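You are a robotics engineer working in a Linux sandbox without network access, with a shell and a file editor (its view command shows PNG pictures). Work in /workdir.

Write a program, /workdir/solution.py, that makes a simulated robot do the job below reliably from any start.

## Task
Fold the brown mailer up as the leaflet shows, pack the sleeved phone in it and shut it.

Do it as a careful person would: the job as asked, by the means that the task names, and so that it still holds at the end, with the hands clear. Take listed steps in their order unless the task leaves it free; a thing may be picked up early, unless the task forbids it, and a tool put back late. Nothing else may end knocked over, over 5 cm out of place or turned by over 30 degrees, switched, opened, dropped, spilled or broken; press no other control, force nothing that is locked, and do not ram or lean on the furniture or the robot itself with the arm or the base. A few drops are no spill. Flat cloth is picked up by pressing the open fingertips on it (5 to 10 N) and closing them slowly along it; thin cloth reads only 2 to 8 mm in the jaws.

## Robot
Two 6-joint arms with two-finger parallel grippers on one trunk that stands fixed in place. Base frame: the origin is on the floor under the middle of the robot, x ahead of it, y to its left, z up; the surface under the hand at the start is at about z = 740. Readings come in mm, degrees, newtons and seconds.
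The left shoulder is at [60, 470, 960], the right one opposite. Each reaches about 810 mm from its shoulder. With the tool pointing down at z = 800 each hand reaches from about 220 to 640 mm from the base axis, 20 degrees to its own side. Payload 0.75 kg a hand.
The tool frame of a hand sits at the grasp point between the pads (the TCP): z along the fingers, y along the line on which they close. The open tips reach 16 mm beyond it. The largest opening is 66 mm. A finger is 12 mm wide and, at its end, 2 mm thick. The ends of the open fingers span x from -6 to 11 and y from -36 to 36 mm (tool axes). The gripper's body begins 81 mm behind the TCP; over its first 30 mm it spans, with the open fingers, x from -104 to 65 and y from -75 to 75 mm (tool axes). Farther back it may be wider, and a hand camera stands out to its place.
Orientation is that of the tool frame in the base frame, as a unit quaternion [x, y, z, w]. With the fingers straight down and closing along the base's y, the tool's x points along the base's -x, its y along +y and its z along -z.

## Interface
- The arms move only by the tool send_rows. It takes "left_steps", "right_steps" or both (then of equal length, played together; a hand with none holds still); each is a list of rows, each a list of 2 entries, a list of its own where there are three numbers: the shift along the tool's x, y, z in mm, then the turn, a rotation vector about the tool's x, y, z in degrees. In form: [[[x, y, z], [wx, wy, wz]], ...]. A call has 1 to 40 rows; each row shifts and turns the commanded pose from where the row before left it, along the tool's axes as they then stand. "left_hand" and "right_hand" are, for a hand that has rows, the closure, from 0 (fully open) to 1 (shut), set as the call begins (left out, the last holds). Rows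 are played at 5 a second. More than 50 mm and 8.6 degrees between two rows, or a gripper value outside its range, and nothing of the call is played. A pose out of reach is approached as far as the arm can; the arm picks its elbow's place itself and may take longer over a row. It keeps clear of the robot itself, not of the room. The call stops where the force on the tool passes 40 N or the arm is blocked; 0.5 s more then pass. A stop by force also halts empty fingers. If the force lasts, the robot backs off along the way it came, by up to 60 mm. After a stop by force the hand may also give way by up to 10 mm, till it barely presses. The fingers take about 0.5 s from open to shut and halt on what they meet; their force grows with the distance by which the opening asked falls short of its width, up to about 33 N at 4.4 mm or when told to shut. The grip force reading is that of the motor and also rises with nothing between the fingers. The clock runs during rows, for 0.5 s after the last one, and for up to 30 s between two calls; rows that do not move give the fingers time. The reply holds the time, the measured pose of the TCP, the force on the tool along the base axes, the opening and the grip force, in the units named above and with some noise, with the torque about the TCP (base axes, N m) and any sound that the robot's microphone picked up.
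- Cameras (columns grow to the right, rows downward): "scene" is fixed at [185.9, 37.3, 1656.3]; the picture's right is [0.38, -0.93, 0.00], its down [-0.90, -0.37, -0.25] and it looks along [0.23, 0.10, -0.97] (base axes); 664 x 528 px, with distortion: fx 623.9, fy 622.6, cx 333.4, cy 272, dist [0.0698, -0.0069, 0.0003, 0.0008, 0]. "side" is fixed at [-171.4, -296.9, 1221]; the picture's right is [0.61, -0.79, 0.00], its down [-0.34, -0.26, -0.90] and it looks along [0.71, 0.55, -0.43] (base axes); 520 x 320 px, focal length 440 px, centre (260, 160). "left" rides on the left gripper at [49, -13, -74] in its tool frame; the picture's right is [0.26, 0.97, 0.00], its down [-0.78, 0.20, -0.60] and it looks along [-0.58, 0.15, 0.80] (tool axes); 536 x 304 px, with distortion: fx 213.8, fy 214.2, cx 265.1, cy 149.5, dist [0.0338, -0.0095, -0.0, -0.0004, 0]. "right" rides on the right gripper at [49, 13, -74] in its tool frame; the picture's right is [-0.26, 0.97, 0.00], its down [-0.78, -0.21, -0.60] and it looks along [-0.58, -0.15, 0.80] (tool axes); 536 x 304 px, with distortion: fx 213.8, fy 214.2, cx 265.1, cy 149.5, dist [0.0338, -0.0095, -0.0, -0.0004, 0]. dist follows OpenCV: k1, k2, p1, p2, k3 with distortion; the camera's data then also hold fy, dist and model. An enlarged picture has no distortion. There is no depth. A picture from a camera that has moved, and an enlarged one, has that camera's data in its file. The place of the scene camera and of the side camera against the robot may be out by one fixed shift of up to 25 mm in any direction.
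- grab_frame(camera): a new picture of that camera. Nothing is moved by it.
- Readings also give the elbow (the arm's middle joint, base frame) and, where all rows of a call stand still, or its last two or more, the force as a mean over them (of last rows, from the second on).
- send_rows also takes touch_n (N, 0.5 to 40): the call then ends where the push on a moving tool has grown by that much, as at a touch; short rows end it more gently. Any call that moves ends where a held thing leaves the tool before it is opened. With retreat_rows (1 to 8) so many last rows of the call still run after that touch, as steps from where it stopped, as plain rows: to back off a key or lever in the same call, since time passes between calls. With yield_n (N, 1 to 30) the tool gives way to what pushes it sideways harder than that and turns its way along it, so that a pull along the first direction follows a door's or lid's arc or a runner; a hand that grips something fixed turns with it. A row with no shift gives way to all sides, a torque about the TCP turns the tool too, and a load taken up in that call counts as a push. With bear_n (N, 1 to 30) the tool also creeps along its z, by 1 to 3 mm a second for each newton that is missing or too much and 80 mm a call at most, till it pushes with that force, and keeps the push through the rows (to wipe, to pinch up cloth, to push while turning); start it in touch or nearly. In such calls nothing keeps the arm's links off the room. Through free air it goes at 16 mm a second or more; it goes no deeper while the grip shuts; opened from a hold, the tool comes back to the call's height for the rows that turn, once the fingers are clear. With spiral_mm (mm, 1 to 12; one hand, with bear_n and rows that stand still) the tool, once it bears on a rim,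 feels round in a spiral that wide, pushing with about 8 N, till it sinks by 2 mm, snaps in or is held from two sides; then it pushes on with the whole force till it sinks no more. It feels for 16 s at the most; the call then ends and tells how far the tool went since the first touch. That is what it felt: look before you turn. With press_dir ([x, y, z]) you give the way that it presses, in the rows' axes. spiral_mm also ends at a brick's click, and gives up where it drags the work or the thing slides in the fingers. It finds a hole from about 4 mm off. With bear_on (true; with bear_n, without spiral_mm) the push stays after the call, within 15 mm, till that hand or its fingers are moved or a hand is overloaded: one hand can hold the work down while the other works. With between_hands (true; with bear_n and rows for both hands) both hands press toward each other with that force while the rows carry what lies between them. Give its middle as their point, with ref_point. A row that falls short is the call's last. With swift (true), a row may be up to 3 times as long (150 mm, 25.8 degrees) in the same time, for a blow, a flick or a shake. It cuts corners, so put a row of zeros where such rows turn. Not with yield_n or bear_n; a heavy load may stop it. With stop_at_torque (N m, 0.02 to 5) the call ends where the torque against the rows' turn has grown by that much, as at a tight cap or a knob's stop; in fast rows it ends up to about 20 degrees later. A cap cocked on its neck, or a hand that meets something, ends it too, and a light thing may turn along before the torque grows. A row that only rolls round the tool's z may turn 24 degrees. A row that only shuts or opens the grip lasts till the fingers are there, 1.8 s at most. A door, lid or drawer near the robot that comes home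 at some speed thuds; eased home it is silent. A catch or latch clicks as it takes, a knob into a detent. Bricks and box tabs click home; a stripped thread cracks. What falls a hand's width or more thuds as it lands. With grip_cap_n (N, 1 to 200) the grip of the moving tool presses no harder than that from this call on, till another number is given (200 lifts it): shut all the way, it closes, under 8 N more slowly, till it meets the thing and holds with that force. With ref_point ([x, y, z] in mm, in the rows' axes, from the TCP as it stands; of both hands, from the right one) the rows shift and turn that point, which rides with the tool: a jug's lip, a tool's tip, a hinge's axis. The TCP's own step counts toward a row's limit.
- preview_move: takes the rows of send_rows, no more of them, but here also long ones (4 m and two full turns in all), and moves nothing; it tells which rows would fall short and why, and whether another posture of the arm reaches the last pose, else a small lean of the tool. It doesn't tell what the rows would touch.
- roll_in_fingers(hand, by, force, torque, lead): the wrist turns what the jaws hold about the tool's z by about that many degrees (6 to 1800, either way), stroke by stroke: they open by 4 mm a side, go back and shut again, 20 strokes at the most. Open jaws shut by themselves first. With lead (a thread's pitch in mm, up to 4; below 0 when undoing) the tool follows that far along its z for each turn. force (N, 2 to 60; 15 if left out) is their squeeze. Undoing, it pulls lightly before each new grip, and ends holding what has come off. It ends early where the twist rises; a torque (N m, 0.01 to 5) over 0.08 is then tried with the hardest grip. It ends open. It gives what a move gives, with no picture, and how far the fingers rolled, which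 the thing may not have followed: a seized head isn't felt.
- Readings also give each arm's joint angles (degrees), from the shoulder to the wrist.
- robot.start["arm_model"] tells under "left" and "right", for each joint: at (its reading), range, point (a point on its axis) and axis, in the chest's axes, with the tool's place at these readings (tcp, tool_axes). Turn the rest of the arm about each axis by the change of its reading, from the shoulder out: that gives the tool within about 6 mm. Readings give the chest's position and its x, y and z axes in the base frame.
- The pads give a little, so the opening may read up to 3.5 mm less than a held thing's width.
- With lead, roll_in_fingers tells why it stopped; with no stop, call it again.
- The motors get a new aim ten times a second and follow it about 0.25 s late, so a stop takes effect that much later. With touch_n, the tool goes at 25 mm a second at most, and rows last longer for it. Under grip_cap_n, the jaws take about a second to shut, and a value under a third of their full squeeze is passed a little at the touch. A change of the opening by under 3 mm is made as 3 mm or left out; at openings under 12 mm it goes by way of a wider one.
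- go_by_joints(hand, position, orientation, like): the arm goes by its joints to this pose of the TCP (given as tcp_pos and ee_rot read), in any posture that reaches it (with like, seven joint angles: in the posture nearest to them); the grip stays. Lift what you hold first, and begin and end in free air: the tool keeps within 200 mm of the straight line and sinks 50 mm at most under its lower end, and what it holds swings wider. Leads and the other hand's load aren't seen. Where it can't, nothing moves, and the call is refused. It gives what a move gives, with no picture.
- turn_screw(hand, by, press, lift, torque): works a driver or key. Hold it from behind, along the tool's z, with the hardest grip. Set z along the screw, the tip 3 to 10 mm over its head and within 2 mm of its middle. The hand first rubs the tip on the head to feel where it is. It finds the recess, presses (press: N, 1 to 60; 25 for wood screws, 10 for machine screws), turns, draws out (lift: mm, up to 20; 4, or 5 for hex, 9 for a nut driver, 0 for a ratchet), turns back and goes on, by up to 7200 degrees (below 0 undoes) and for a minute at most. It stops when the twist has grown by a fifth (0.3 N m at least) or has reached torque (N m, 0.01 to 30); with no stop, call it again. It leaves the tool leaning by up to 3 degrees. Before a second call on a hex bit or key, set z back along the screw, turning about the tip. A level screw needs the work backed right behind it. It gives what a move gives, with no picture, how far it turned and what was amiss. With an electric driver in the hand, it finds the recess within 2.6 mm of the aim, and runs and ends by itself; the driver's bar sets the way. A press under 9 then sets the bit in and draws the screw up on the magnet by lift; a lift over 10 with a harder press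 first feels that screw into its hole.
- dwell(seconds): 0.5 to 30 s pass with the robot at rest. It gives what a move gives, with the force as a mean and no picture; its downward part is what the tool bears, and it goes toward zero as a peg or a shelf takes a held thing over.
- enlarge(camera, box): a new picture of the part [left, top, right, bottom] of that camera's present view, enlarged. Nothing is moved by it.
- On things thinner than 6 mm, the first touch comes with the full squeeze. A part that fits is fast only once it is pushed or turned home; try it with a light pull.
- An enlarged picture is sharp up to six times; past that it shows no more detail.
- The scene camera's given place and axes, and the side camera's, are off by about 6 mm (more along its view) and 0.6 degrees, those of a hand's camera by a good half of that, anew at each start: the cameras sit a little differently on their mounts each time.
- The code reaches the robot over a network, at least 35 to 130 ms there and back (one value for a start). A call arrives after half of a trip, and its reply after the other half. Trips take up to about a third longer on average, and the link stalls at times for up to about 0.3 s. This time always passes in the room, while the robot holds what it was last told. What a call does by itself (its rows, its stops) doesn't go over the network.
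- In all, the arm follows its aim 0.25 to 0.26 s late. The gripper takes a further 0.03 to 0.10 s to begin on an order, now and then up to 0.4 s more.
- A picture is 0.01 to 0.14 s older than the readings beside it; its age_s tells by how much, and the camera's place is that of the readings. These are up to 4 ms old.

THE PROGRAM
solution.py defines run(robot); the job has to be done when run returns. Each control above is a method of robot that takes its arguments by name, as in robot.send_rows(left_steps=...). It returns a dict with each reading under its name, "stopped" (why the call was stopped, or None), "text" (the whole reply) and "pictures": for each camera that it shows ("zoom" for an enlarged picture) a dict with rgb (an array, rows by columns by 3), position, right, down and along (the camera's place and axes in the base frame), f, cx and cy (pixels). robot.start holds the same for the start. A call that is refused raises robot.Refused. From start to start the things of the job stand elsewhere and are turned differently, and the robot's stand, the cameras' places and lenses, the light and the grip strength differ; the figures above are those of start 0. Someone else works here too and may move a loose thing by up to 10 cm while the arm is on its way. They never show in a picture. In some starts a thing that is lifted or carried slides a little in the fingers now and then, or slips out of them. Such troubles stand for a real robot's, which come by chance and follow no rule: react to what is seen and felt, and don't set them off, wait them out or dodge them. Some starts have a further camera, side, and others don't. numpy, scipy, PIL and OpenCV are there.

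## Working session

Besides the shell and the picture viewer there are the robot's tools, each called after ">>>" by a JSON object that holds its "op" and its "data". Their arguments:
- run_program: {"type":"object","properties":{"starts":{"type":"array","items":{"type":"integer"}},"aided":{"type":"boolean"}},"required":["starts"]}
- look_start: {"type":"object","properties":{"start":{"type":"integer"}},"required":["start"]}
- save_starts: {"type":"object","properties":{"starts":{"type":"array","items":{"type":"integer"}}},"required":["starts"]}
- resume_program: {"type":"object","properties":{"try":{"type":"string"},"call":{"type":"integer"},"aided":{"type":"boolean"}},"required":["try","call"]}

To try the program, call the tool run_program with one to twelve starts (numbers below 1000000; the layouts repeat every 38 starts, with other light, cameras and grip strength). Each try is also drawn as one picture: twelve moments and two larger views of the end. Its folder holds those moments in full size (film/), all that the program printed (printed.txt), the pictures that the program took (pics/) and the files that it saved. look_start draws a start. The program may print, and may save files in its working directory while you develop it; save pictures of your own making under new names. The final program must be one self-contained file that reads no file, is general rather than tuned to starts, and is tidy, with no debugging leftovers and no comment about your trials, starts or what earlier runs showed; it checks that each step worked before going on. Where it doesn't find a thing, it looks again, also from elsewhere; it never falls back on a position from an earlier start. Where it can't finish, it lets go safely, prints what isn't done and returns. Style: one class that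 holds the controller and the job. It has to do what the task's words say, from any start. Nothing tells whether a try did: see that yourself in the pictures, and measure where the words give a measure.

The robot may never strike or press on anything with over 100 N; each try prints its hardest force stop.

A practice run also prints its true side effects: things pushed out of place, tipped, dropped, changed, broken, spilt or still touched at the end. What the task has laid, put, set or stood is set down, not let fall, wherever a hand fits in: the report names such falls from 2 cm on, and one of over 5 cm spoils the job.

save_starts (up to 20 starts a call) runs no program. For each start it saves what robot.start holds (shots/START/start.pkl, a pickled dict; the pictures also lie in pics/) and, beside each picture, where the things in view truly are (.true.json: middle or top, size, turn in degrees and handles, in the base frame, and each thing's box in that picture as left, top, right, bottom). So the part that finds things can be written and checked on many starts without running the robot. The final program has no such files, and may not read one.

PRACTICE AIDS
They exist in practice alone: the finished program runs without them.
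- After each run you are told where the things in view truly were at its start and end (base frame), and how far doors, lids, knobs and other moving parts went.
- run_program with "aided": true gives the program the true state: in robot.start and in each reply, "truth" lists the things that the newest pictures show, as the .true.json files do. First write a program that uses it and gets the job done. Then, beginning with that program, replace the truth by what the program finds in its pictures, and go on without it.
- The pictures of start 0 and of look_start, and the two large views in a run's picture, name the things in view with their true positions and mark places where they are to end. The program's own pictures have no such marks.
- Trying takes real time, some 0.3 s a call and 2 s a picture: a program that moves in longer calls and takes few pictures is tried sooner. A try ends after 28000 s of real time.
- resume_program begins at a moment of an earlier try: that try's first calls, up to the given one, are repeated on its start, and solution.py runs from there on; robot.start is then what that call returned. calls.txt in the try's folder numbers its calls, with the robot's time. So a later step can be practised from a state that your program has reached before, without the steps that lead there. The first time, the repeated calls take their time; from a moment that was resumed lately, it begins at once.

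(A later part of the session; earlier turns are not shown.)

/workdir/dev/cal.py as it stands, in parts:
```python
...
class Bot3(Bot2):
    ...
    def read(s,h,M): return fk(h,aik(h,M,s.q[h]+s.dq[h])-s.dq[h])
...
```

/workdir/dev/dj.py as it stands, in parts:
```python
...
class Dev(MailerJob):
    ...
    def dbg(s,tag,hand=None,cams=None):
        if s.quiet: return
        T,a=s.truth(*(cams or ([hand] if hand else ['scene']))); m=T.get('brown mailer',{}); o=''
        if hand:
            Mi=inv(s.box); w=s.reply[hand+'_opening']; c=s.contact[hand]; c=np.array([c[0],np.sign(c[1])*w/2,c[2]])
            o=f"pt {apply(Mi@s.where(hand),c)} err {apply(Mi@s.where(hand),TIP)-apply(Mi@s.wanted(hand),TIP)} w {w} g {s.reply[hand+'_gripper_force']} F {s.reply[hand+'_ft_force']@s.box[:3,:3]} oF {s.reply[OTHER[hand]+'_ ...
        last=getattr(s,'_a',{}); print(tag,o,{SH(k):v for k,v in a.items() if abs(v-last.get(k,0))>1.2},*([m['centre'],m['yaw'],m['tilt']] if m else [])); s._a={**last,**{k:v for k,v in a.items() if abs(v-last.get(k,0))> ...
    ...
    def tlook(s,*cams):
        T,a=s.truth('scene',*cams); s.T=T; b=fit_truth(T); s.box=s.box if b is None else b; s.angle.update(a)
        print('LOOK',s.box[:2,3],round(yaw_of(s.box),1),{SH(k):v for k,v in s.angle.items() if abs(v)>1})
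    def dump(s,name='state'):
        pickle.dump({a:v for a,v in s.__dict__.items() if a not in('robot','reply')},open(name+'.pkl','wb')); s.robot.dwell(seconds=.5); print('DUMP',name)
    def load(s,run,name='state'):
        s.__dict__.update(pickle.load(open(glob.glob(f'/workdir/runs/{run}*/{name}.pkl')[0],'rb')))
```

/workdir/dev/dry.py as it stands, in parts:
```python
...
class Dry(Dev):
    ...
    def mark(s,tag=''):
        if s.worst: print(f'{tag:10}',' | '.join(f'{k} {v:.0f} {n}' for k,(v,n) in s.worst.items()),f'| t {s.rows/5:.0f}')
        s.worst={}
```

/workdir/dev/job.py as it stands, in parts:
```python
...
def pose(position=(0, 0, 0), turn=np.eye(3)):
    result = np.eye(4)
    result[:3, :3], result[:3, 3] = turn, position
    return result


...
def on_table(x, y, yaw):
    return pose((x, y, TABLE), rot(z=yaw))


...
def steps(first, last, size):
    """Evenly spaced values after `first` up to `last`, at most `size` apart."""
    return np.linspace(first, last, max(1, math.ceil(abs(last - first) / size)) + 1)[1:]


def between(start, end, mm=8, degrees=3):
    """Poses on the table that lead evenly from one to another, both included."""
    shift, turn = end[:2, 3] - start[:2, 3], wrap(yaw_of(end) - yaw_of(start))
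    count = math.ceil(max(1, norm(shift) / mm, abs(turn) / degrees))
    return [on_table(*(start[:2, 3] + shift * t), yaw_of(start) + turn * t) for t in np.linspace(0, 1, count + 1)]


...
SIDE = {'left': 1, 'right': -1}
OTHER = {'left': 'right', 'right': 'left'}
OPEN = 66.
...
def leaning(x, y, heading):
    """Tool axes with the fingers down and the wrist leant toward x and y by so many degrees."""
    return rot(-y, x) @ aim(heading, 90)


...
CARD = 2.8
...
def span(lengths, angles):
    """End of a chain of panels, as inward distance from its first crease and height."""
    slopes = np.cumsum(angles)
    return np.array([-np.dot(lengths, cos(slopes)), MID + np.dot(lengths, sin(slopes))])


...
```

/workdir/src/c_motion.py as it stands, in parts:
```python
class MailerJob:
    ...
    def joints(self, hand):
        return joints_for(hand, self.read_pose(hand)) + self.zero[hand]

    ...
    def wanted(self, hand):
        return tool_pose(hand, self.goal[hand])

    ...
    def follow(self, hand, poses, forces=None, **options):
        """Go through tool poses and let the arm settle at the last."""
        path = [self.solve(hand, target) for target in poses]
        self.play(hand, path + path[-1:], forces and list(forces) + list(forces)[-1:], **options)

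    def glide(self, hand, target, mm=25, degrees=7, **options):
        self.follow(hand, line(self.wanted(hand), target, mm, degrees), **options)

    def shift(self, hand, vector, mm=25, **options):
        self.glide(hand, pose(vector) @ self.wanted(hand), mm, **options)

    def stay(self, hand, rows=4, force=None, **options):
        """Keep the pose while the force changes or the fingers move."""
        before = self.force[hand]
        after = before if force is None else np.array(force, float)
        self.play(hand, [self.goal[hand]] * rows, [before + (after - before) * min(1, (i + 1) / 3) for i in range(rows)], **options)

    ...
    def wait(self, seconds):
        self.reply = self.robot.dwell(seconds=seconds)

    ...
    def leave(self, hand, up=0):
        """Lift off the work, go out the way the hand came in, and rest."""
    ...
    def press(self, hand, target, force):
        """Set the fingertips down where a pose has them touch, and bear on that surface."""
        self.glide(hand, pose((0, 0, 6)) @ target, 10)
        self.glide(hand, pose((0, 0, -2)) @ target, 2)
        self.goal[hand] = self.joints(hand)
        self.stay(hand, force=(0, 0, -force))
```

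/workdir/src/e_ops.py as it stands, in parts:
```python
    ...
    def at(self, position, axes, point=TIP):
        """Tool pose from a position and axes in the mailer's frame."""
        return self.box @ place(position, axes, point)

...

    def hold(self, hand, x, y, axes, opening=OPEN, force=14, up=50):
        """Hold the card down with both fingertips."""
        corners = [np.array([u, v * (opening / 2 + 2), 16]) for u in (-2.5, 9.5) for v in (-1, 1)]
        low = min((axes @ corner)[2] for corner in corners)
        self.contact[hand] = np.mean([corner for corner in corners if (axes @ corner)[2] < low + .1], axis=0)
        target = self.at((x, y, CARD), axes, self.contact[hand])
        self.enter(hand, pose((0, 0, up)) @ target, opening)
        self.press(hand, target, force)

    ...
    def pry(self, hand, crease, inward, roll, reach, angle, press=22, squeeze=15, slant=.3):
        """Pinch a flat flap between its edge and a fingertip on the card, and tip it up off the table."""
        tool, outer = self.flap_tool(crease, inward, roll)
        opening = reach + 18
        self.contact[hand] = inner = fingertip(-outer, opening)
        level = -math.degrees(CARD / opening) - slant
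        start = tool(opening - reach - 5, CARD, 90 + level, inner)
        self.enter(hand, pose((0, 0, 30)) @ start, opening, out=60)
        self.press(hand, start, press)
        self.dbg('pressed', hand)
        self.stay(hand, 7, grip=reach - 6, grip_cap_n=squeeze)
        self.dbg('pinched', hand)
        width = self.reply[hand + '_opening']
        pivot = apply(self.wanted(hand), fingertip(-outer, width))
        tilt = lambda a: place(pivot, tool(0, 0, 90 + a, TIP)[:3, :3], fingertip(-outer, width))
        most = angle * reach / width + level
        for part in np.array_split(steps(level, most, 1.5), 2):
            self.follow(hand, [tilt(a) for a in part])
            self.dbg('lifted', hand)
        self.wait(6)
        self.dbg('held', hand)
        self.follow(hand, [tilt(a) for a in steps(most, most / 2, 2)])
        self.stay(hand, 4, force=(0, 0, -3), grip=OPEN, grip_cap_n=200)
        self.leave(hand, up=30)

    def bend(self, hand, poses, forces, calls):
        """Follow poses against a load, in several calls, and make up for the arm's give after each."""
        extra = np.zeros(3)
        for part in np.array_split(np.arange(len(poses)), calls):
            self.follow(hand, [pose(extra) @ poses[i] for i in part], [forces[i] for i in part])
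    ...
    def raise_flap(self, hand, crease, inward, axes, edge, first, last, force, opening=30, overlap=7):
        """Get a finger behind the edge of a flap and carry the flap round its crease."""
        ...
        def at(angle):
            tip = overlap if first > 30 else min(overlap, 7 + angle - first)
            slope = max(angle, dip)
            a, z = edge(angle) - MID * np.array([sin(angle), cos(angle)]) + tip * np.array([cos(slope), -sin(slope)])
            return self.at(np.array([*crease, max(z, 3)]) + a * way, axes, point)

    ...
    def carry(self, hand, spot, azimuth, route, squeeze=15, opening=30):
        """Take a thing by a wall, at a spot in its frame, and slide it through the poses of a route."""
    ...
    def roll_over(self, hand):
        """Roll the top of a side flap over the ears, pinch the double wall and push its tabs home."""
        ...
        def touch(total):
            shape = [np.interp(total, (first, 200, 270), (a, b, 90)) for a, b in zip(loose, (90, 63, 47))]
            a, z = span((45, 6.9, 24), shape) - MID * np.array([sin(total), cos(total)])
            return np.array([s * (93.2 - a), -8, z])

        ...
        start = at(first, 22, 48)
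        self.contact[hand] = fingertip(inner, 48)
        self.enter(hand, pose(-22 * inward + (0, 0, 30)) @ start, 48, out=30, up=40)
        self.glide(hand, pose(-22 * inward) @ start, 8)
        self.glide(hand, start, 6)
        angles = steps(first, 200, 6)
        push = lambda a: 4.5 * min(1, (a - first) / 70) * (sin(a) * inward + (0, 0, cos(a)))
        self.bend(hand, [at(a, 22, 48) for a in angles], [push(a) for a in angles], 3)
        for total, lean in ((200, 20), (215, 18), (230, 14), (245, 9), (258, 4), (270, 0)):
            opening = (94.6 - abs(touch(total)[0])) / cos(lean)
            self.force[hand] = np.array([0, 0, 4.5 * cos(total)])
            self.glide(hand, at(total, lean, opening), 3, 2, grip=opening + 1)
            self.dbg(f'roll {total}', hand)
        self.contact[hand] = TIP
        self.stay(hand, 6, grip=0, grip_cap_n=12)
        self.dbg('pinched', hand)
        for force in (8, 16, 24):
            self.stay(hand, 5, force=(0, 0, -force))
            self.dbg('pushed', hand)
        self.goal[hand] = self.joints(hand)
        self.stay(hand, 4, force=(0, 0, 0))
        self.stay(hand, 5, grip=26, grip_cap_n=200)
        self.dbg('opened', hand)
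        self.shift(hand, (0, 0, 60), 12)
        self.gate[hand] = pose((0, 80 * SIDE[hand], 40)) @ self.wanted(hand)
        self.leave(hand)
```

>>> {"op": "resume_program", "data": {"try": "042_start25", "call": 407, "aided": true}}

```text
start 25: the program ran to its end; ended at 828 s after 40 calls; force stops 0; side effects: rb tray was pushed out of place; return box is still touched; picture: runs/045_start25/film.png
truly, at the start (base frame, mm): brown mailer middle [374.0, 25.0, 741.0], turned -91.0 degrees; sleeved phone middle [375.0, -280.0, 756.0], turned -137.0 degrees; brown mailer inside top [378.0, 25.0, 743.0], turned -91.0 degrees; brown mailer right inner wall middle [370.0, -142.0, 741.0], turned to 0.0 degrees (shut 90.0, open 0.0); brown mailer right wall top middle [371.0, -117.0, 741.0], turned to 0.0 degrees (shut 90.0, open 0.0); blue parts tray middle [375.0, -280.0, 745.0], turned -137.0 degrees; brown mailer right outer wall middle [371.0, -91.0, 741.0], turned to 0.0 degrees (shut 90.0, open 0.0); brown mailer right front ear middle [296.0, -86.0, 741.0], turned to -0.0 degrees (shut 90.0, open 0.0); brown mailer right back ear middle [446.0, -90.0, 741.0], turned to 0.0 degrees (shut 90.0, open 0.0); brown mailer front wall middle [298.0, 27.0, 741.0], turned to 0.0 degrees (shut 90.0, open 0.0); brown mailer left front ear middle [301.0, 140.0, 741.0], turned to -0.0 degrees (shut 90.0, open 0.0); brown mailer left outer wall middle [377.0, 141.0, 741.0], turned to 0.0 degrees (shut 90.0, open 0.0); brown mailer left wall top middle [377.0, 167.0, 741.0], turned to 0.0 degrees (shut 90.0, open 0.0); brown mailer right lid wing middle [525.0, -76.0, 741.0], turned to 0.0 degrees (shut 90.0, open 0.0); brown mailer left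 inner wall middle [378.0, 192.0, 741.0], turned to 0.0 degrees (shut 90.0, open 0.0); brown mailer back wall middle [451.0, 23.0, 741.0], turned to -0.0 degrees (shut 90.0, open 0.0)
truly, at the end (base frame, mm): brown mailer middle [357.0, 46.0, 741.0], turned -91.0 degrees; sleeved phone middle [361.0, -340.0, 756.0], turned -130.0 degrees; brown mailer inside top [361.0, 46.0, 743.0], turned -91.0 degrees; brown mailer left front ear middle [327.0, 139.0, 764.0], turned to 84.6 degrees (shut 90.0, open 0.0); brown mailer front wall middle [302.0, 47.0, 764.0], turned to 87.9 degrees (shut 90.0, open 0.0); brown mailer left back ear middle [392.0, 135.0, 765.0], turned to 90.8 degrees (shut 90.0, open 0.0); brown mailer left outer wall middle [359.0, 162.0, 742.0], turned to 0.9 degrees (shut 90.0, open 0.0); brown mailer back wall middle [413.0, 45.0, 764.0], turned to 83.0 degrees (shut 90.0, open 0.0); brown mailer left wall top middle [359.0, 188.0, 742.0], turned to 0.8 degrees (shut 90.0, open 0.0); brown mailer lid middle [416.0, 45.0, 839.0], turned to 6.9 degrees (shut 90.0, open 0.0); brown mailer left lid wing middle [418.0, 143.0, 841.0], turned to 0.3 degrees (shut 90.0, open 0.0); brown mailer left inner wall middle [360.0, 213.0, 743.0], turned to 0.3 degrees (shut 90.0, open 0.0); brown mailer right front ear middle [324.0, -44.0, 764.0], turned to 87.1 degrees (shut 90.0, open 0.0); brown mailer right back ear middle [389.0, -45.0, 765.0], turned to 89.0 degrees (shut 90.0, open 0.0); brown mailer right inner wall middle [355.0, -55.0, 796.0], turned to 43.4 degrees (shut 90.0, open 0.0); brown mailer right outer wall middle [355.0, -61.0, 760.0], turned to 52.5 degrees (shut 90.0, open 0.0)
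truly, parts that move: brown mailer right inner wall turns from 90 (shut) to 0 (open) degrees: 0 at the start, 0 to 76.6 on the way, 43.4 at the end; brown mailer right wall top turns from 90 (shut) to 0 (open) degrees: 0 at the start, 0 to 89.1 on the way, 50.8 at the end; brown mailer right outer wall turns from 90 (shut) to 0 (open) degrees: 0 at the start, 0 to 90.6 on the way, 52.5 at the end; brown mailer right front ear turns from 90 (shut) to 0 (open) degrees: -0 at the start, -0 to 90.2 on the way, 87.1 at the end; brown mailer right back ear turns from 90 (shut) to 0 (open) degrees: 0 at the start, 0 to 105.8 on the way, 89 at the end; brown mailer front wall turns from 90 (shut) to 0 (open) degrees: 0 at the start, 0 to 88.1 on the way, 87.9 at the end; brown mailer left front ear turns from 90 (shut) to 0 (open) degrees: -0 at the start, -0 to 84.6 on the way, 84.6 at the end; brown mailer left outer wall turns from 90 (shut) to 0 (open) degrees: 0 at the start, 0 to 1 on the way, 0.9 at the end
.0, 741.0] -92.0 0
bend pt [76.7 -9.2 52.6] err [ 2.5 -2.1 -1.9] w 47.9 g 0.3 F [ 5.  -2.3  4.1] oF [-0.9 -2.7 18.2] {'Rtop': 63.8, 'Rinner': 39.2, 'Router': 73.9} [355.0, 46.0, 741.0] -92.0 0
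bend pt [64.3 -9.2 43.8] err [ 2.2 -2.9  0. ] w 48.1 g 1.3 F [ 3.6 -3.4  7.3] oF [-0.7 -1.5 18. ] {'Router': 89.3, 'Rinner': 46.2, 'Rfe': 89.4, 'Rbe': 105.8, 'back': 80.7} [355.0, 46.0, 741.0] -92.0 0
roll 200 pt [65.6 -9.2 42.4] err [ 2.1 -1.1 -0.3] w 33.4 g 0.9 F [ 5.8 -2.4  5. ] oF [-0.4 -1.6 19.2] {'Rtop': 60.0, 'Rinner': 55.8, 'Rbe': 102.2} [355.0, 46.0, 741.0] -92.0 0
roll 215 pt [64.8 -9.1 40.3] err [-1.1 -1.   3.8] w 30.8 g 0.9 F [ 6.6 -4.5  8.1] oF [ 0.7 -1.7 18.5] {'Rinner': 58.8, 'Router': 90.6, 'Rbe': 103.9, 'back': 81.9} [355.0, 46.0, 741.0] -92.0 0
roll 230 pt [70.4 -9.2 32.1] err [ 0.3 -1.2  1.4] w 25.3 g 1.1 F [ 4.9 -3.3  4.8] oF [-0.7 -1.7 19.1] {'Rtop': 80.8, 'Router': 88.1, 'Rbe': 90.2} [355.0, 46.0, 741.0] -92.0 0
STOP stopped in row 4 (right hand): the held thing left the tool; the comma
roll 245 pt [73.2 -9.2 29.1] err [-1.4 -1.2  2.6] w 20.6 g 2.8 F [ 5.2 -4.2  2. ] oF [ 1.4  2.5 12. ] {'Rtop': 84.1, 'Rinner': 66.4} [355.0, 46.0, 741.0] -92.0 0
STOP stopped in row 3 (right hand): the held thing left the tool; the comma
roll 258 pt [78.4 -6.9 31.4] err [-1.7  1.1  7.5] w 14.5 g 28.8 F [10.7 -5.6 -0.3] oF [-2.8 -1.7 11.6] {'Rtop': 88.9, 'Rinner': 73.2, 'back': 84.0} [357.0, 46.0, 743.0] -91.0 1
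roll 270 pt [78.  -6.7 30.9] err [-4.4  1.4  8.4] w 14.8 g 20.5 F [10.2 -6.1 -0.6] oF [-2.9 -0.6 10.1] {} [357.0, 46.0, 743.0] -91.0 1
pinched pt [85.3 -6.4 30.5] err [-4.4  1.6  8.1] w 15.0 g 13.4 F [ 3.1 -0.8  0.5] oF [-3.4 -1.   8.9] {} [357.0, 46.0, 743.0] -91.0 1
pushed pt [85.8 -6.5 28.6] err [-4.   1.5  6.2] w 15.0 g 14.3 F [ 1.7 -0.2  6.8] oF [-2.8 -0.8  7.5] {'Rtop': 87.2, 'Rinner': 75.3} [357.0, 46.0, 741.0] -91.0 0
pushed pt [86.  -6.4 28.6] err [-3.8  1.6  6.2] w 14.8 g 13.7 F [ 1.9 -1.4 12.9] oF [-3.5 -0.7 10.2] {} [357.0, 46.0, 741.0] -91.0 0
pushed pt [86.2 -6.3 28.6] err [-3.6  1.7  6.2] w 14.8 g 13.6 F [-4.7  2.1 24.1] oF [-2.5 -1.2  9.2] {} [357.0, 46.0, 741.0] -91.0 0
opened pt [82.7 -5.5 31.5] err [-3.5  0.8  2.9] w 25.9 g 0.3 F [0.6 0.2 1.1] oF [-2.7 -0.5 11. ] {'Rtop': 78.9, 'Rinner': 61.4, 'Router': 86.3, 'Rbe': 88.8} [357.0, 46.0, 741.0] -91.0 0
LOOK [356.8  46. ] -91.0 {'front': 87.9, 'back': 83.0, 'lid': 6.9, 'tuck': 9.5, 'Lfe': 84.6, 'Lbe': 90.8, 'Router': 52.5, 'Rtop': 37.5, 'Rinner': 43.4, 'Rfe': 87.1, 'Rbe': 89.0}
DUMP rolled
```

```bash
cd /workdir; python - <<'E'
p='src/e_ops.py'; s=open(p).read()
s=s.replace("span((45, 6.9, 24), shape)","span((45, 6.9, np.interp(total, (215, 245), (26, 38))), shape)")
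s=s.replace('''        for total, lean in ((200, 20), (215, 18), (230, 14), (245, 9), (258, 4), (270, 0)):
            opening = (94.6 - abs(touch(total)[0])) / cos(lean)
            self.force[hand] = np.array([0, 0, 4.5 * cos(total)])
            self.glide(hand, at(total, lean, opening), 3, 2, grip=opening + 1)
            self.dbg(f'roll {total}', hand)
        self.contact[hand] = TIP
        self.stay(hand, 6, grip=0, grip_cap_n=12)
        self.dbg('pinched', hand)
        for force in (8, 16, 24):
''','''        for total, lean, down in ((200, 20, 4), (215, 16, 5), (230, 10, 7), (245, 3, 7)):
            opening = (94.6 - abs(touch(total)[0])) / cos(lean)
            self.force[hand] = np.array([0., 0, -down])
            self.glide(hand, at(total, lean, opening), 3, 2, grip=opening + 2)
            self.dbg(f'roll {total}', hand)
        self.contact[hand] = TIP
        self.force[hand] = np.array([0., 0, -4])
        self.glide(hand, self.at((s * 89.8, -8, 9), leaning(0, 0, -90)), 3, 2, grip=0)
        self.stay(hand, 4)
        self.dbg('pinched', hand)
        self.stay(hand, 4, grip_cap_n=12)
        for force in (12, 24):
''')
open(p,'w').write(s)
E
```

```text
(no output)
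```

>>> {"op": "resume_program", "data": {"try": "042_start25", "call": 407, "aided": true}}

```text
start 25: the program ran to its end; ended at 824 s after 34 calls; force stops 0; side effects: rb tray was pushed out of place; return box is still touched; picture: runs/046_start25/film.png
truly, at the start (base frame, mm): brown mailer middle [374.0, 25.0, 741.0], turned -91.0 degrees; sleeved phone middle [375.0, -280.0, 756.0], turned -137.0 degrees; brown mailer inside top [378.0, 25.0, 743.0], turned -91.0 degrees; brown mailer right inner wall middle [370.0, -142.0, 741.0], turned to 0.0 degrees (shut 90.0, open 0.0); brown mailer right wall top middle [371.0, -117.0, 741.0], turned to 0.0 degrees (shut 90.0, open 0.0); blue parts tray middle [375.0, -280.0, 745.0], turned -137.0 degrees; brown mailer right outer wall middle [371.0, -91.0, 741.0], turned to 0.0 degrees (shut 90.0, open 0.0); brown mailer right front ear middle [296.0, -86.0, 741.0], turned to -0.0 degrees (shut 90.0, open 0.0); brown mailer right back ear middle [446.0, -90.0, 741.0], turned to 0.0 degrees (shut 90.0, open 0.0); brown mailer front wall middle [298.0, 27.0, 741.0], turned to 0.0 degrees (shut 90.0, open 0.0); brown mailer left front ear middle [301.0, 140.0, 741.0], turned to -0.0 degrees (shut 90.0, open 0.0); brown mailer left outer wall middle [377.0, 141.0, 741.0], turned to 0.0 degrees (shut 90.0, open 0.0); brown mailer left wall top middle [377.0, 167.0, 741.0], turned to 0.0 degrees (shut 90.0, open 0.0); brown mailer right lid wing middle [525.0, -76.0, 741.0], turned to 0.0 degrees (shut 90.0, open 0.0); brown mailer left inner wall middle [378.0, 192.0, 741.0], turned to 0.0 degrees (shut 90.0, open 0.0); brown mailer back wall middle [451.0, 23.0, 741.0], turned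 to -0.0 degrees (shut 90.0, open 0.0)
truly, at the end (base frame, mm): brown mailer middle [356.0, 46.0, 741.0], turned -92.0 degrees; sleeved phone middle [361.0, -340.0, 756.0], turned -130.0 degrees; brown mailer inside top [360.0, 46.0, 743.0], turned -92.0 degrees; brown mailer left front ear middle [327.0, 140.0, 764.0], turned to 84.5 degrees (shut 90.0, open 0.0); brown mailer front wall middle [301.0, 48.0, 764.0], turned to 87.2 degrees (shut 90.0, open 0.0); brown mailer left back ear middle [392.0, 135.0, 765.0], turned to 90.7 degrees (shut 90.0, open 0.0); brown mailer left outer wall middle [360.0, 162.0, 742.0], turned to 0.8 degrees (shut 90.0, open 0.0); brown mailer back wall middle [412.0, 45.0, 764.0], turned to 82.9 degrees (shut 90.0, open 0.0); brown mailer left wall top middle [361.0, 188.0, 742.0], turned to 0.8 degrees (shut 90.0, open 0.0); brown mailer lid middle [415.0, 44.0, 839.0], turned to 6.9 degrees (shut 90.0, open 0.0); brown mailer left lid wing middle [419.0, 142.0, 841.0], turned to 0.3 degrees (shut 90.0, open 0.0); brown mailer right inner wall middle [353.0, -40.0, 766.0], turned to 104.7 degrees (shut 90.0, open 0.0); brown mailer left inner wall middle [361.0, 214.0, 743.0], turned to 0.3 degrees (shut 90.0, open 0.0); brown mailer right front ear middle [321.0, -42.0, 764.0], turned to 89.5 degrees (shut 90.0, open 0.0); brown mailer right wall top middle [352.0, -44.0, 787.0], turned to 74.1 degrees (shut 90.0, open 0.0); brown mailer right outer wall middle [352.0, -47.0, 764.0], turned to 89.6 degrees (shut 90.0, open 0.0)
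truly, parts that move: brown mailer right inner wall turns from 90 (shut) to 0 (open) degrees: 0 at the start, 0 to 108.1 on the way, 104.7 at the end; brown mailer right wall top turns from 90 (shut) to 0 (open) degrees: 0 at the start, 0 to 80.8 on the way, 74.1 at the end; brown mailer right outer wall turns from 90 (shut) to 0 (open) degrees: 0 at the start, 0 to 90.6 on the way, 89.6 at the end; brown mailer right front ear turns from 90 (shut) to 0 (open) degrees: -0 at the start, -0 to 90.1 on the way, 89.5 at the end; brown mailer right back ear turns from 90 (shut) to 0 (open) degrees: 0 at the start, 0 to 107.1 on the way, 89.4 at the end; brown mailer front wall turns from 90 (shut) to 0 (open) degrees: 0 at the start, 0 to 88.1 on the way, 87.2 at the end; brown mailer left front ear turns from 90 (shut) to 0 (open) degrees: -0 at the start, -0 to 84.6 on the way, 84.5 at the end; brown mailer left outer wall turns from 90 (shut) to 0 (open) degrees: 0 at the start, 0 to 0.9 on the way, 0.8 at the end
bend pt [90.7 -9.1 65.3] err [ 0.9 -1.   0.3] w 47.9 g 0.0 F [ 6.  -3.8  2.3] oF [-0.5 -1.4 18.7] {'Rtop': 48.5, 'Rinner': 31.1, 'Router': 63.4} [355.0, 46.0, 741.0] -92.0 0
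bend pt [74.9 -8.9 52.9] err [ 2.8 -1.7 -2.2] w 47.9 g 0.5 F [ 4.4 -1.6  3.8] oF [ 0.4 -1.6 18.1] {'Rtop': 63.3, 'Rinner': 39.3, 'Router': 73.6} [355.0, 46.0, 741.0] -92.0 0
bend pt [61.5 -8.9 42.3] err [ 1.4 -2.3 -1.1] w 48.0 g 0.6 F [ 5.5 -5.2  5.4] oF [-0.2 -1.  17.3] {'Router': 90.6, 'Rinner': 47.8, 'Rfe': 90.1, 'Rbe': 107.1, 'back': 81.0} [355.0, 46.0, 741.0] -92.0 0
roll 200 pt [63.5 -9.1 41. ] err [ 2.6 -1.  -1.3] w 37.2 g 1.2 F [ 5.6 -3.7  4.2] oF [-0.7 -2.1 18.9] {'Rtop': 60.2, 'Rinner': 55.8, 'Router': 89.2, 'Rbe': 102.1} [355.0, 46.0, 741.0] -92.0 0
roll 215 pt [67.1 -9.6 31.7] err [ 3.5 -1.6 -3.6] w 33.3 g 0.7 F [ 5.6 -3.6  4.2] oF [-0.  -2.  20.1] {'Rtop': 77.0, 'Router': 87.9, 'Rinner': 58.8, 'Rbe': 90.8} [355.0, 46.0, 741.0] -92.0 0
roll 230 pt [ 67.6 -11.9  19. ] err [ 4.4 -3.9 -5.5] w 33.4 g 0.3 F [ 5.  -3.9  4. ] oF [-0.  -1.7 18. ] {'Rinner': 70.8, 'Rtop': 80.5, 'Rbe': 89.0, 'back': 82.2} [355.0, 46.0, 741.0] -92.0 0
roll 245 pt [ 72.2 -12.7   7.8] err [ 4.  -4.6 -5.8] w 27.4 g 1.0 F [ 5.7 -3.   3.9] oF [-0.7 -0.6 19. ] {'Rinner': 83.2} [355.0, 46.0, 741.0] -92.0 0
pinched pt [ 88.3 -12.5   7.1] err [-1.5 -4.5 -1.9] w 8.1 g 33.0 F [ 0.6 -2.1  0.7] oF [ 0.  -1.1 17.9] {'Router': 89.9, 'Rinner': 108.1, 'Rtop': 72.2} [356.0, 47.0, 741.0] -92.0 0
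pushed pt [ 88.4 -12.3   7.1] err [-1.4 -4.3 -1.9] w 8.5 g 14.2 F [ 1.6 -2.5  9.3] oF [ 1.  -0.1 17.6] {} [356.0, 47.0, 741.0] -92.0 0
pushed pt [ 88.5 -12.1   6.9] err [-1.3 -4.1 -2.1] w 8.5 g 14.6 F [-8.2  3.5 19.7] oF [ 1.1 -0.3 16.5] {'Rinner': 106.2, 'Rtop': 74.1} [356.0, 47.0, 741.0] -92.0 0
opened pt [ 87.7 -12.6   6.5] err [-0.8 -0.6 -0.5] w 25.6 g 0.1 F [ 5.2 -2.3  2.1] oF [-0.4 -2.  17.7] {'Rinner': 104.7} [356.0, 47.0, 741.0] -92.0 0
LOOK [355.8  46.4] -92.0 {'front': 87.2, 'back': 82.9, 'lid': 6.9, 'tuck': 9.5, 'Lfe': 84.5, 'Lbe': 90.7, 'Router': 89.6, 'Rtop': 74.1, 'Rinner': 104.7, 'Rfe': 89.5, 'Rbe': 90.7}
DUMP rolled
```

```bash
cd /workdir; grep -n dwell runs/046_start25/calls.txt | tail -1; cat > solution.py <<'E'
import sys; sys.path.insert(0,'/workdir/dev')
from dj import *
def run(robot):
    j=Dev(robot); j.load('046','rolled'); h='right'; s=1
    j.hold(h,s*87.5,-2,leaning(s*14,0,-90),0,force=8,z=49.5); j.dbg('p8',h)
    for f in (14,20,28): j.stay(h,5,force=(0,0,-f)); j.dbg(f'p{f}',h); print(j.reply['text'][-300:] if f==28 else '')
    j.leave(h,20); j.tlook(); j.dump('pressed')
    j.leave('left',10); j.robot.enlarge(camera='scene',box=[230,150,480,350]); j.tlook(); j.dump('free')
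E
python - <<'E'
p='/workdir/src/e_ops.py'; s=open(p).read()
s=s.replace("force=14, up=50):","force=14, up=50, z=CARD):").replace("self.at((x, y, CARD), axes, self.contact[hand])","self.at((x, y, z), axes, self.contact[hand])")
open(p,'w').write(s)
E
```

```text
441:441 824.3 s dwell
```

>>> {"op": "resume_program", "data": {"try": "046_start25", "call": 441, "aided": true}}

```text
start 25: the program ran to its end; ended at 864 s after 25 calls; force stops 0; side effects: rb tray was pushed out of place; picture: runs/047_start25/film.png
truly, at the start (base frame, mm): brown mailer middle [374.0, 25.0, 741.0], turned -91.0 degrees; sleeved phone middle [375.0, -280.0, 756.0], turned -137.0 degrees; brown mailer inside top [378.0, 25.0, 743.0], turned -91.0 degrees; brown mailer right inner wall middle [370.0, -142.0, 741.0], turned to 0.0 degrees (shut 90.0, open 0.0); brown mailer right wall top middle [371.0, -117.0, 741.0], turned to 0.0 degrees (shut 90.0, open 0.0); blue parts tray middle [375.0, -280.0, 745.0], turned -137.0 degrees; brown mailer right outer wall middle [371.0, -91.0, 741.0], turned to 0.0 degrees (shut 90.0, open 0.0); brown mailer right front ear middle [296.0, -86.0, 741.0], turned to -0.0 degrees (shut 90.0, open 0.0); brown mailer right back ear middle [446.0, -90.0, 741.0], turned to 0.0 degrees (shut 90.0, open 0.0); brown mailer front wall middle [298.0, 27.0, 741.0], turned to 0.0 degrees (shut 90.0, open 0.0); brown mailer left front ear middle [301.0, 140.0, 741.0], turned to -0.0 degrees (shut 90.0, open 0.0); brown mailer left outer wall middle [377.0, 141.0, 741.0], turned to 0.0 degrees (shut 90.0, open 0.0); brown mailer left wall top middle [377.0, 167.0, 741.0], turned to 0.0 degrees (shut 90.0, open 0.0); brown mailer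 right lid wing middle [525.0, -76.0, 741.0], turned to 0.0 degrees (shut 90.0, open 0.0); brown mailer left inner wall middle [378.0, 192.0, 741.0], turned to 0.0 degrees (shut 90.0, open 0.0); brown mailer back wall middle [451.0, 23.0, 741.0], turned to -0.0 degrees (shut 90.0, open 0.0)
truly, at the end (base frame, mm): brown mailer middle [358.0, 47.0, 741.0], turned -93.0 degrees; sleeved phone middle [361.0, -340.0, 756.0], turned -130.0 degrees; brown mailer inside top [362.0, 46.0, 743.0], turned -93.0 degrees; blue parts tray middle [359.0, -341.0, 745.0], turned -129.0 degrees; brown mailer left inner wall middle [367.0, 214.0, 743.0], turned to 0.3 degrees (shut 90.0, open 0.0); brown mailer left lid wing middle [415.0, 141.0, 841.0], turned to 0.3 degrees (shut 90.0, open 0.0); brown mailer left wall top middle [365.0, 188.0, 742.0], turned to 0.8 degrees (shut 90.0, open 0.0); brown mailer left front ear middle [331.0, 140.0, 764.0], turned to 84.5 degrees (shut 90.0, open 0.0); brown mailer left outer wall middle [364.0, 162.0, 742.0], turned to 0.8 degrees (shut 90.0, open 0.0); brown mailer left back ear middle [394.0, 134.0, 764.0], turned to 90.7 degrees (shut 90.0, open 0.0); brown mailer tuck flap middle [401.0, 44.0, 909.0], turned to 9.4 degrees (shut 90.0, open 0.0); brown mailer right lid wing middle [405.0, -54.0, 841.0], turned to -0.9 degrees (shut 90.0, open 0.0); brown mailer lid middle [410.0, 44.0, 839.0], turned to 6.8 degrees (shut 90.0, open 0.0); brown mailer front wall middle [303.0, 50.0, 764.0], turned to 88.0 degrees (shut 90.0, open 0.0); brown mailer right wall top middle [353.0, -44.0, 787.0], turned to 84.1 degrees (shut 90.0, open 0.0); brown mailer right front ear middle [321.0, -42.0, 764.0], turned to 89.4 degrees (shut 90.0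, open 0.0)
truly, parts that move: brown mailer right inner wall turns from 90 (shut) to 0 (open) degrees: 0 at the start, 0 to 108.1 on the way, 94.9 at the end; brown mailer right wall top turns from 90 (shut) to 0 (open) degrees: 0 at the start, 0 to 84.1 on the way, 84.1 at the end; brown mailer right outer wall turns from 90 (shut) to 0 (open) degrees: 0 at the start, 0 to 90.6 on the way, 89.4 at the end; brown mailer right front ear turns from 90 (shut) to 0 (open) degrees: -0 at the start, -0 to 90.1 on the way, 89.4 at the end; brown mailer right back ear turns from 90 (shut) to 0 (open) degrees: 0 at the start, 0 to 107.1 on the way, 89.4 at the end; brown mailer front wall turns from 90 (shut) to 0 (open) degrees: 0 at the start, 0 to 88.1 on the way, 88 at the end; brown mailer left front ear turns from 90 (shut) to 0 (open) degrees: -0 at the start, -0 to 84.6 on the way, 84.5 at the end; brown mailer left outer wall turns from 90 (shut) to 0 (open) degrees: 0 at the start, 0 to 0.9 on the way, 0.8 at the end
p8 pt [86.4 -4.2 50.1] err [ 0.4  0.  -0.3] w 0.0 g 26.0 F [-4.2  4.2  9.3] oF [ 0.3 -0.8 18.1] {'Rtop': 78.1, 'Rinner': 100.8} [356.0, 46.0, 741.0] -92.0 0
SOUND heard: click, click ["right joints allow a turn about the tool's z of", 'heard']
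p14 pt [86.6 -4.3 49.8] err [ 0.5 -0.  -0.6] w 0.0 g 25.8 F [-9.9  8.7 16.4] oF [ 0.5 -1.8 16.7] {'Rtop': 80.7, 'Rinner': 98.3, 'back': 86.3} [356.0, 46.0, 741.0] -92.0 0

p20 pt [86.8 -4.2 49.7] err [ 0.7 -0.  -0.7] w 0.0 g 25.7 F [-10.2   7.9  19.7] oF [ 0.3 -0.9 17.2] {} [356.0, 46.0, 741.0] -92.0 0

p28 pt [87.  -4.3 49.5] err [ 0.9 -0.1 -0.9] w 0.0 g 26.4 F [-12.4  10.4  24.5] oF [ 1.6 -0.3 17. ] {'Rtop': 83.4, 'Rinner': 95.6} [356.0, 46.0, 741.0] -92.0 0
ght_gripper_force: 26.4
right_joint angles: [53.9, 36.6, 0.0, 87.9, 7.6, 45.2, -132.9]
right_elbow: [193.0, -287.1, 1166.1]
right joints allow a turn about the tool's z of: [300.0, -40.0]
chest position: [-0.4, 0.2, 959.9]
chest axes: [[1.0, 0.0, 0.0003], [0.0, 1.0, -0.0002], [-0.0003, 0.0002, 1.0]]
LOOK [355.8  46. ] -92.1 {'front': 88.0, 'back': 87.1, 'lid': 6.8, 'tuck': 9.5, 'Lfe': 84.5, 'Lbe': 90.7, 'Router': 89.3, 'Rtop': 84.1, 'Rinner': 94.9, 'Rfe': 89.4, 'Rbe': 90.7}
DUMP pressed
LOOK [358.1  46.7] -92.9 {'front': 88.0, 'back': 87.1, 'lid': 6.8, 'tuck': 9.4, 'Lfe': 84.5, 'Lbe': 90.7, 'Router': 89.3, 'Rtop': 84.1, 'Rinner': 94.9, 'Rfe': 89.4, 'Rbe': 90.7}
DUMP free
```

```bash
cd /workdir; python - <<'E'
p='/workdir/src/e_ops.py'; s=open(p).read()
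a=s.index("        self.stay(hand, 4, grip_cap_n=12)\n        for force in (12, 24):")
s=s[:a]+'''        self.goal[hand] = self.joints(hand)
        self.stay(hand, 4, force=(0, 0, 0), grip=26)
        self.shift(hand, (0, 0, 55), 12)
        top = self.at((s * 87.5, -2, 49.5), leaning(s * 14, 0, -90))
        self.glide(hand, pose((0, 0, 15)) @ top, grip=0)
        self.press(hand, top, 14)
        self.stay(hand, 6, force=(0, 0, -26))
        self.dbg('pressed', hand)
        self.gate[hand] = pose((0, 80 * SIDE[hand], 60)) @ top
        self.leave(hand, up=20)
'''
open(p,'w').write(s)
E
grep -n dwell runs/047_start25/calls.txt | tail -1; cat > solution.py <<'E'
import sys; sys.path.insert(0,'/workdir/dev')
from dj import *
def run(robot):
    j=Dev(robot); j.load('047','free')
    j.carry('left',(-30,-56,25),0,between(j.box,on_table(350,0,-90))); j.tlook()
    h='left'; o=OTHER[h]; s=-SIDE[h]
    j.pry(h,(s*145.1,-2),90+s*90,-s*90,42.2,28); j.tlook(); j.dump('pried')
    j.hold(o,-s*32,-8,leaning(-s*22,2,-90),0)
    j.raise_flap(h,(s*93.2,-4),90+s*90,leaning(s*42,0,-90+s*10),side_span,12,200,3.5,overlap=11); j.tlook(); j.dump('raised')
    j.angle.update({f'{h} outer':52,f'{h} top':38,f'{h} inner':26})
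    j.roll_over(h); j.leave(o,10); j.tlook(); j.dump('tray')
E
sed -i 's/^    def __init__(s,r): s.r=r; s.known.*/    def __init__(s,r): s.r=r/; s/^            for l in r\[.text.\].split.*/            if r.get("heard"): print("HEARD",r["heard"])/; /if any(w in l for w in(.sound/d' dev/dj.py; sed -n 15,30p dev/dj.py
```

```text
466:466 863.8 s dwell
    A=np.c_[np.array(A,float),np.zeros(len(A))]; B=np.array(B)
    x=least_squares(lambda x:np.r_[(apply(on_table(*x),A)[:,:2]-B).ravel(),x[2]-y0],[*B[0],y0]).x
    return on_table(*x)
class Spy:
    def __init__(s,r): s.r=r
    def __getattr__(s,n):
        f=getattr(s.r,n)
        if not callable(f) or n=='Refused': return f
        def g(**k):
            r=f(**k)
            if r.get('stopped'): print('STOP',r['stopped'][:70])
            if r.get("heard"): print("HEARD",r["heard"])
            return r
        return g
class Dev(MailerJob):
    quiet=False
```

>>> {"op": "resume_program", "data": {"try": "047_start25", "call": 466, "aided": true}}

```text
start 25: the program crashed; ended at 949 s after 42 calls; force stops 1, the hardest at 52 N; side effects: rb tray was pushed out of place; return box is still touched; picture: runs/048_start25/film.png
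truly, at the start (base frame, mm): brown mailer middle [374.0, 25.0, 741.0], turned -91.0 degrees; sleeved phone middle [375.0, -280.0, 756.0], turned -137.0 degrees; brown mailer inside top [378.0, 25.0, 743.0], turned -91.0 degrees; brown mailer right inner wall middle [370.0, -142.0, 741.0], turned to 0.0 degrees (shut 90.0, open 0.0); brown mailer right wall top middle [371.0, -117.0, 741.0], turned to 0.0 degrees (shut 90.0, open 0.0); blue parts tray middle [375.0, -280.0, 745.0], turned -137.0 degrees; brown mailer right outer wall middle [371.0, -91.0, 741.0], turned to 0.0 degrees (shut 90.0, open 0.0); brown mailer right front ear middle [296.0, -86.0, 741.0], turned to -0.0 degrees (shut 90.0, open 0.0); brown mailer right back ear middle [446.0, -90.0, 741.0], turned to 0.0 degrees (shut 90.0, open 0.0); brown mailer front wall middle [298.0, 27.0, 741.0], turned to 0.0 degrees (shut 90.0, open 0.0); brown mailer left front ear middle [301.0, 140.0, 741.0], turned to -0.0 degrees (shut 90.0, open 0.0); brown mailer left outer wall middle [377.0, 141.0, 741.0], turned to 0.0 degrees (shut 90.0, open 0.0); brown mailer left wall top middle [377.0, 167.0, 741.0], turned to 0.0 degrees (shut 90.0, open 0.0); brown mailer right lid wing middle [525.0, -76.0, 741.0], turned to 0.0 degrees (shut 90.0, open 0.0); brown mailer left inner wall middle [378.0, 192.0, 741.0], turned to 0.0 degrees (shut 90.0, open 0.0); brown mailer back wall middle [451.0, 23.0, 741.0], turned to -0.0 degrees (shut 90.0, open 0.0)
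truly, at the end (base frame, mm): brown mailer middle [358.0, -7.0, 741.0], turned -89.0 degrees; sleeved phone middle [361.0, -340.0, 756.0], turned -130.0 degrees; brown mailer inside top [362.0, -7.0, 743.0], turned -89.0 degrees; brown mailer left inner wall middle [354.0, 161.0, 742.0], turned to 0.4 degrees (shut 90.0, open 0.0); brown mailer front wall middle [303.0, -8.0, 764.0], turned to 89.4 degrees (shut 90.0, open 0.0); brown mailer right inner wall middle [360.0, -93.0, 765.0], turned to 95.1 degrees (shut 90.0, open 0.0); brown mailer right outer wall middle [360.0, -100.0, 764.0], turned to 89.4 degrees (shut 90.0, open 0.0); brown mailer right wall top middle [360.0, -97.0, 787.0], turned to 84.0 degrees (shut 90.0, open 0.0); brown mailer left wall top middle [355.0, 135.0, 742.0], turned to -0.2 degrees (shut 90.0, open 0.0); brown mailer back wall middle [412.0, -5.0, 764.0], turned to 88.5 degrees (shut 90.0, open 0.0); brown mailer left outer wall middle [355.0, 109.0, 742.0], turned to 0.0 degrees (shut 90.0, open 0.0); brown mailer left front ear middle [325.0, 85.0, 763.0], turned to 84.4 degrees (shut 90.0, open 0.0); brown mailer lid middle [408.0, -6.0, 839.0], turned to 6.8 degrees (shut 90.0, open 0.0); brown mailer left back ear middle [387.0, 84.0, 763.0], turned to 90.6 degrees (shut 90.0, open 0.0); brown mailer right lid wing middle [410.0, -103.0, 841.0], turned to -0.9 degrees (shut 90.0, open 0.0); brown mailer left lid wing middle [406.0, 92.0, 841.0], turned to 0.3 degrees (shut 90.0, open 0.0)
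truly, parts that move: brown mailer right inner wall turns from 90 (shut) to 0 (open) degrees: 0 at the start, 0 to 104.7 on the way, 95.1 at the end; brown mailer right wall top turns from 90 (shut) to 0 (open) degrees: 0 at the start, 0 to 84.1 on the way, 84 at the end; brown mailer right outer wall turns from 90 (shut) to 0 (open) degrees: 0 at the start, 0 to 89.9 on the way, 89.4 at the end; brown mailer right front ear turns from 90 (shut) to 0 (open) degrees: -0 at the start, -0 to 89.5 on the way, 89.4 at the end; brown mailer right back ear turns from 90 (shut) to 0 (open) degrees: 0 at the start, 0 to 89.9 on the way, 89.4 at the end; brown mailer front wall turns from 90 (shut) to 0 (open) degrees: 0 at the start, 0 to 89.4 on the way, 89.4 at the end; brown mailer left front ear turns from 90 (shut) to 0 (open) degrees: -0 at the start, -0 to 84.5 on the way, 84.4 at the end; brown mailer left outer wall turns from 90 (shut) to 0 (open) degrees: 0 at the start, -0.3 to 0.8 on the way, 0 at the end
4    1.7] err [-0.9  0.1 -0.6] w 59.2 g 0.0 F [ 6.5  1.3 28.1] oF [-0.6  0.4 -0.9] {'front': 89.4} [352.0, 0.0, 742.0] -90.0 0
pinched pt [-139.3   -1.5    1.5] err [-1.9  0.1 -0.6] w 52.6 g 15.3 F [ 2.8  3.3 27.3] oF [ 1.2  0.6 -0.4] {} [352.0, 5.0, 741.0] -90.0 0
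lifted pt [-139.7   -2.     1.8] err [-2.  -0.3 -0.5] w 52.0 g 13.1 F [-4.  -4.3 24. ] oF [-0.1  0.9 -0.7] {'Linner': 7.7, 'Ltop': 7.6} [352.0, 5.0, 741.0] -90.0 0
lifted pt [-143.2   -1.5    2. ] err [-3.7 -0.1 -0.8] w 48.1 g 12.9 F [-8.3 -7.4 27.1] oF [ 0.   0.5 -0.4] {'Linner': 14.1, 'Ltop': 12.3} [352.0, 5.0, 741.0] -90.0 0
held pt [-143.2   -1.4    2. ] err [-3.5  0.1 -0.8] w 48.0 g 12.2 F [-7.9 -6.1 27.9] oF [-0.5  0.6 -0.3] {} [352.0, 4.0, 741.0] -90.0 0
LOOK [354.   -8.1] -90.5 {'front': 89.4, 'back': 87.1, 'lid': 6.8, 'tuck': 9.3, 'Lfe': 84.4, 'Lbe': 90.6, 'Router': 89.4, 'Rtop': 84.0, 'Rinner': 95.0, 'Rfe': 89.4, 'Rbe': 90.7}
DUMP pried
STOP stopped in row 4 (left hand): the force on the tool passed its limit a
Traceback (most recent call last):
  File "solution.py", line 9, in run
    j.raise_flap(h,(s*93.2,-4),90+s*90,leaning(s*42,0,-90+s*10),side_span,12,200,3.5,overlap=11); j.tlook(); j.dump('raised')
    ~~~~~~~~~~~~^^^^^^^^^^^^^^^^^^^^^^^^^^^^^^^^^^^^^^^^^^^^^^^^^^^^^^^^^^^^^^^^^^^^^^^^^^^^^^^^
  File "/workdir/dev/job.py", line 512, in raise_flap
    self.glide(hand, start, 6)
    ~~~~~~~~~~^^^^^^^^^^^^^^^^
  File "/workdir/dev/job.py", line 350, in glide
    self.follow(hand, line(self.wanted(hand), target, mm, degrees), **options)
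    ~~~~~~~~~~~^^^^^^^^^^^^^^^^^^^^^^^^^^^^^^^^^^^^^^^^^^^^^^^^^^^^^^^^^^^^^^^
  File "/workdir/dev/job.py", line 347, in follow
    self.play(hand, path + path[-1:], forces and list(forces) + list(forces)[-1:], **options)
    ~~~~~~~~~^^^^^^^^^^^^^^^^^^^^^^^^^^^^^^^^^^^^^^^^^^^^^^^^^^^^^^^^^^^^^^^^^^^^^^^^^^^^^^^^
  File "/workdir/dev/job.py", line 342, in play
    self.send({hand: self.commands(hand, path, forces)}, **options)
    ~~~~~~~~~^^^^^^^^^^^^^^^^^^^^^^^^^^^^^^^^^^^^^^^^^^^^^^^^^^^^^^
  File "/workdir/dev/job.py", line 335, in send
    raise Trouble(cause)
job.Trouble: stopped in row 4 (left hand): the force on the tool passed its limit at 52 N (the readings are from after the stop); the commanded pose is now the measured one
```

```bash
cd /workdir; cat > dev/t1.py <<'E'
from dry import *
A={'front':85,'back':78,'lid':7,'tuck':10,**{f'{h} {e} ear':88 for h in HANDS for e in('front','back')}}
for xc in (335,370):
 for ang in (28,36,42):
  for h in HANDS:
    j=Dry(on_table(xc,-20*SIDE[h],-90),A); j.dbg=lambda *a:0; j.every=1
    o=OTHER[h]; s=-SIDE[h]; j.skip=()
    j.stay0=j.stay
    def stay(hand,*a,**k):
        if k.get('grip') and k['grip']<40: k['grip']=50
        j.stay0(hand,*a,**k)
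    j.stay=stay
    try: j.pry(h,(s*145.1,-2),90+s*90,-s*90,42.2,ang)
    except Trouble as e: print(e)
    j.mark(f'{xc} {ang} {h}')
E
cd dev; python t1.py
```

```text
335 28 left fing 2 l:Lfe | body 9 l:Lwing | tab 74 l: | slab 56 l: | -x -395 l: | lee 27 l:j2 | hands 99 l: | t 24
335 28 right fing 2 r:Rfe | body 9 r:Rwing | tab 74 r: | slab 56 r: | -x -395 r: | lee 27 r:j2 | hands 99 r: | t 24
335 36 left fing 0 l:Lfe | body 7 l:Lwing | tab 64 l: | slab 56 l: | -x -395 l: | lee 23 l:j2 | hands 99 l: | t 25
335 36 right fing 0 r:Rfe | body 7 r:Rwing | tab 64 r: | slab 56 r: | -x -395 r: | lee 23 r:j2 | hands 99 r: | t 25
335 42 left fing 0 l:Lfe | body 6 l:Lwing | tab 56 l: | slab 55 l: | -x -395 l: | lee 20 l:j2 | hands 99 l: | t 26
335 42 right fing 0 r:Rfe | body 6 r:Rwing | tab 56 r: | slab 55 r: | -x -395 r: | lee 20 r:j2 | hands 99 r: | t 26
370 28 left fing 2 l:Lfe | body 9 l:Lwing | tab 74 l: | slab 91 l: | -x -430 l: | lee 24 l:j2 | hands 99 l: | t 24
370 28 right fing 2 r:Rfe | body 9 r:Rwing | tab 74 r: | slab 91 r: | -x -430 r: | lee 24 r:j2 | hands 99 r: | t 24
370 36 left fing 0 l:Lfe | body 7 l:Lwing | tab 64 l: | slab 91 l: | -x -430 l: | lee 20 l:j2 | hands 99 l: | t 25
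370 36 right fing 0 r:Rfe | body 7 r:Rwing | tab 64 r: | slab 91 r: | -x -430 r: | lee 20 r:j2 | hands 99 r: | t 25
370 42 left fing 0 l:Lfe | body 6 l:Lwing | tab 56 l: | slab 90 l: | -x -430 l: | lee 16 l:j2 | hands 99 l: | t 26
370 42 right fing 0 r:Rfe | body 6 r:Rwing | tab 56 r: | slab 90 r: | -x -430 r: | lee 16 r:j2 | hands 99 r: | t 26
```

```bash
cd /workdir; python - <<'E'
p='/workdir/src/e_ops.py'; s=open(p).read()
s=s.replace('''        self.follow(hand, [tilt(a) for a in steps(most, most / 2, 2)])
        self.stay(hand, 4, force=(0, 0, -3), grip=OPEN, grip_cap_n=200)
        self.leave(hand, up=30)
''','''        self.follow(hand, [tilt(a) for a in steps(most, most / 2, 2)])
        self.goal[hand] = self.joints(hand)
        self.stay(hand, 3, force=(0, 0, -2))
        self.stay(hand, 3, force=(0, 0, 3), grip=min(OPEN, width + 8), grip_cap_n=200)
        self.force[hand] = np.zeros(3)
        self.shift(hand, -40 * self.wanted(hand)[:3, 2], 10)
        self.leave(hand)
''').replace("self.wait(6)\n","self.wait(8)\n").replace("self.glide(hand, start, 6)\n        self.dbg('under'","self.glide(hand, start, 5, touch_n=20)\n        self.dbg('under'")
open(p,'w').write(s)
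E
grep -n dwell runs/048_start25/calls.txt | tail -2; cat > solution.py <<'E'
import sys; sys.path.insert(0,'/workdir/dev')
from dj import *
def run(robot):
    j=Dev(robot); j.load('048','pried')
    h='left'; o=OTHER[h]; s=-SIDE[h]
    j.pry(h,(s*145.1,-2),90+s*90,-s*90,42.2,39); j.tlook(); j.dump('pried')
    j.quiet=True
    j.hold(o,-s*32,-8,leaning(-s*22,2,-90),0)
    j.raise_flap(h,(s*93.2,-4),90+s*90,leaning(s*42,0,-90+s*10),side_span,12,200,3.5,overlap=11); j.tlook(); j.dump('raised')
    j.angle.update({f'{h} outer':52,f'{h} top':38,f'{h} inner':26}); j.quiet=False
    j.roll_over(h); j.leave(o,10); j.tlook(); j.dump('tray')
E
```

```text
490:490 911.9 s dwell
499:499 925.7 s dwell
```

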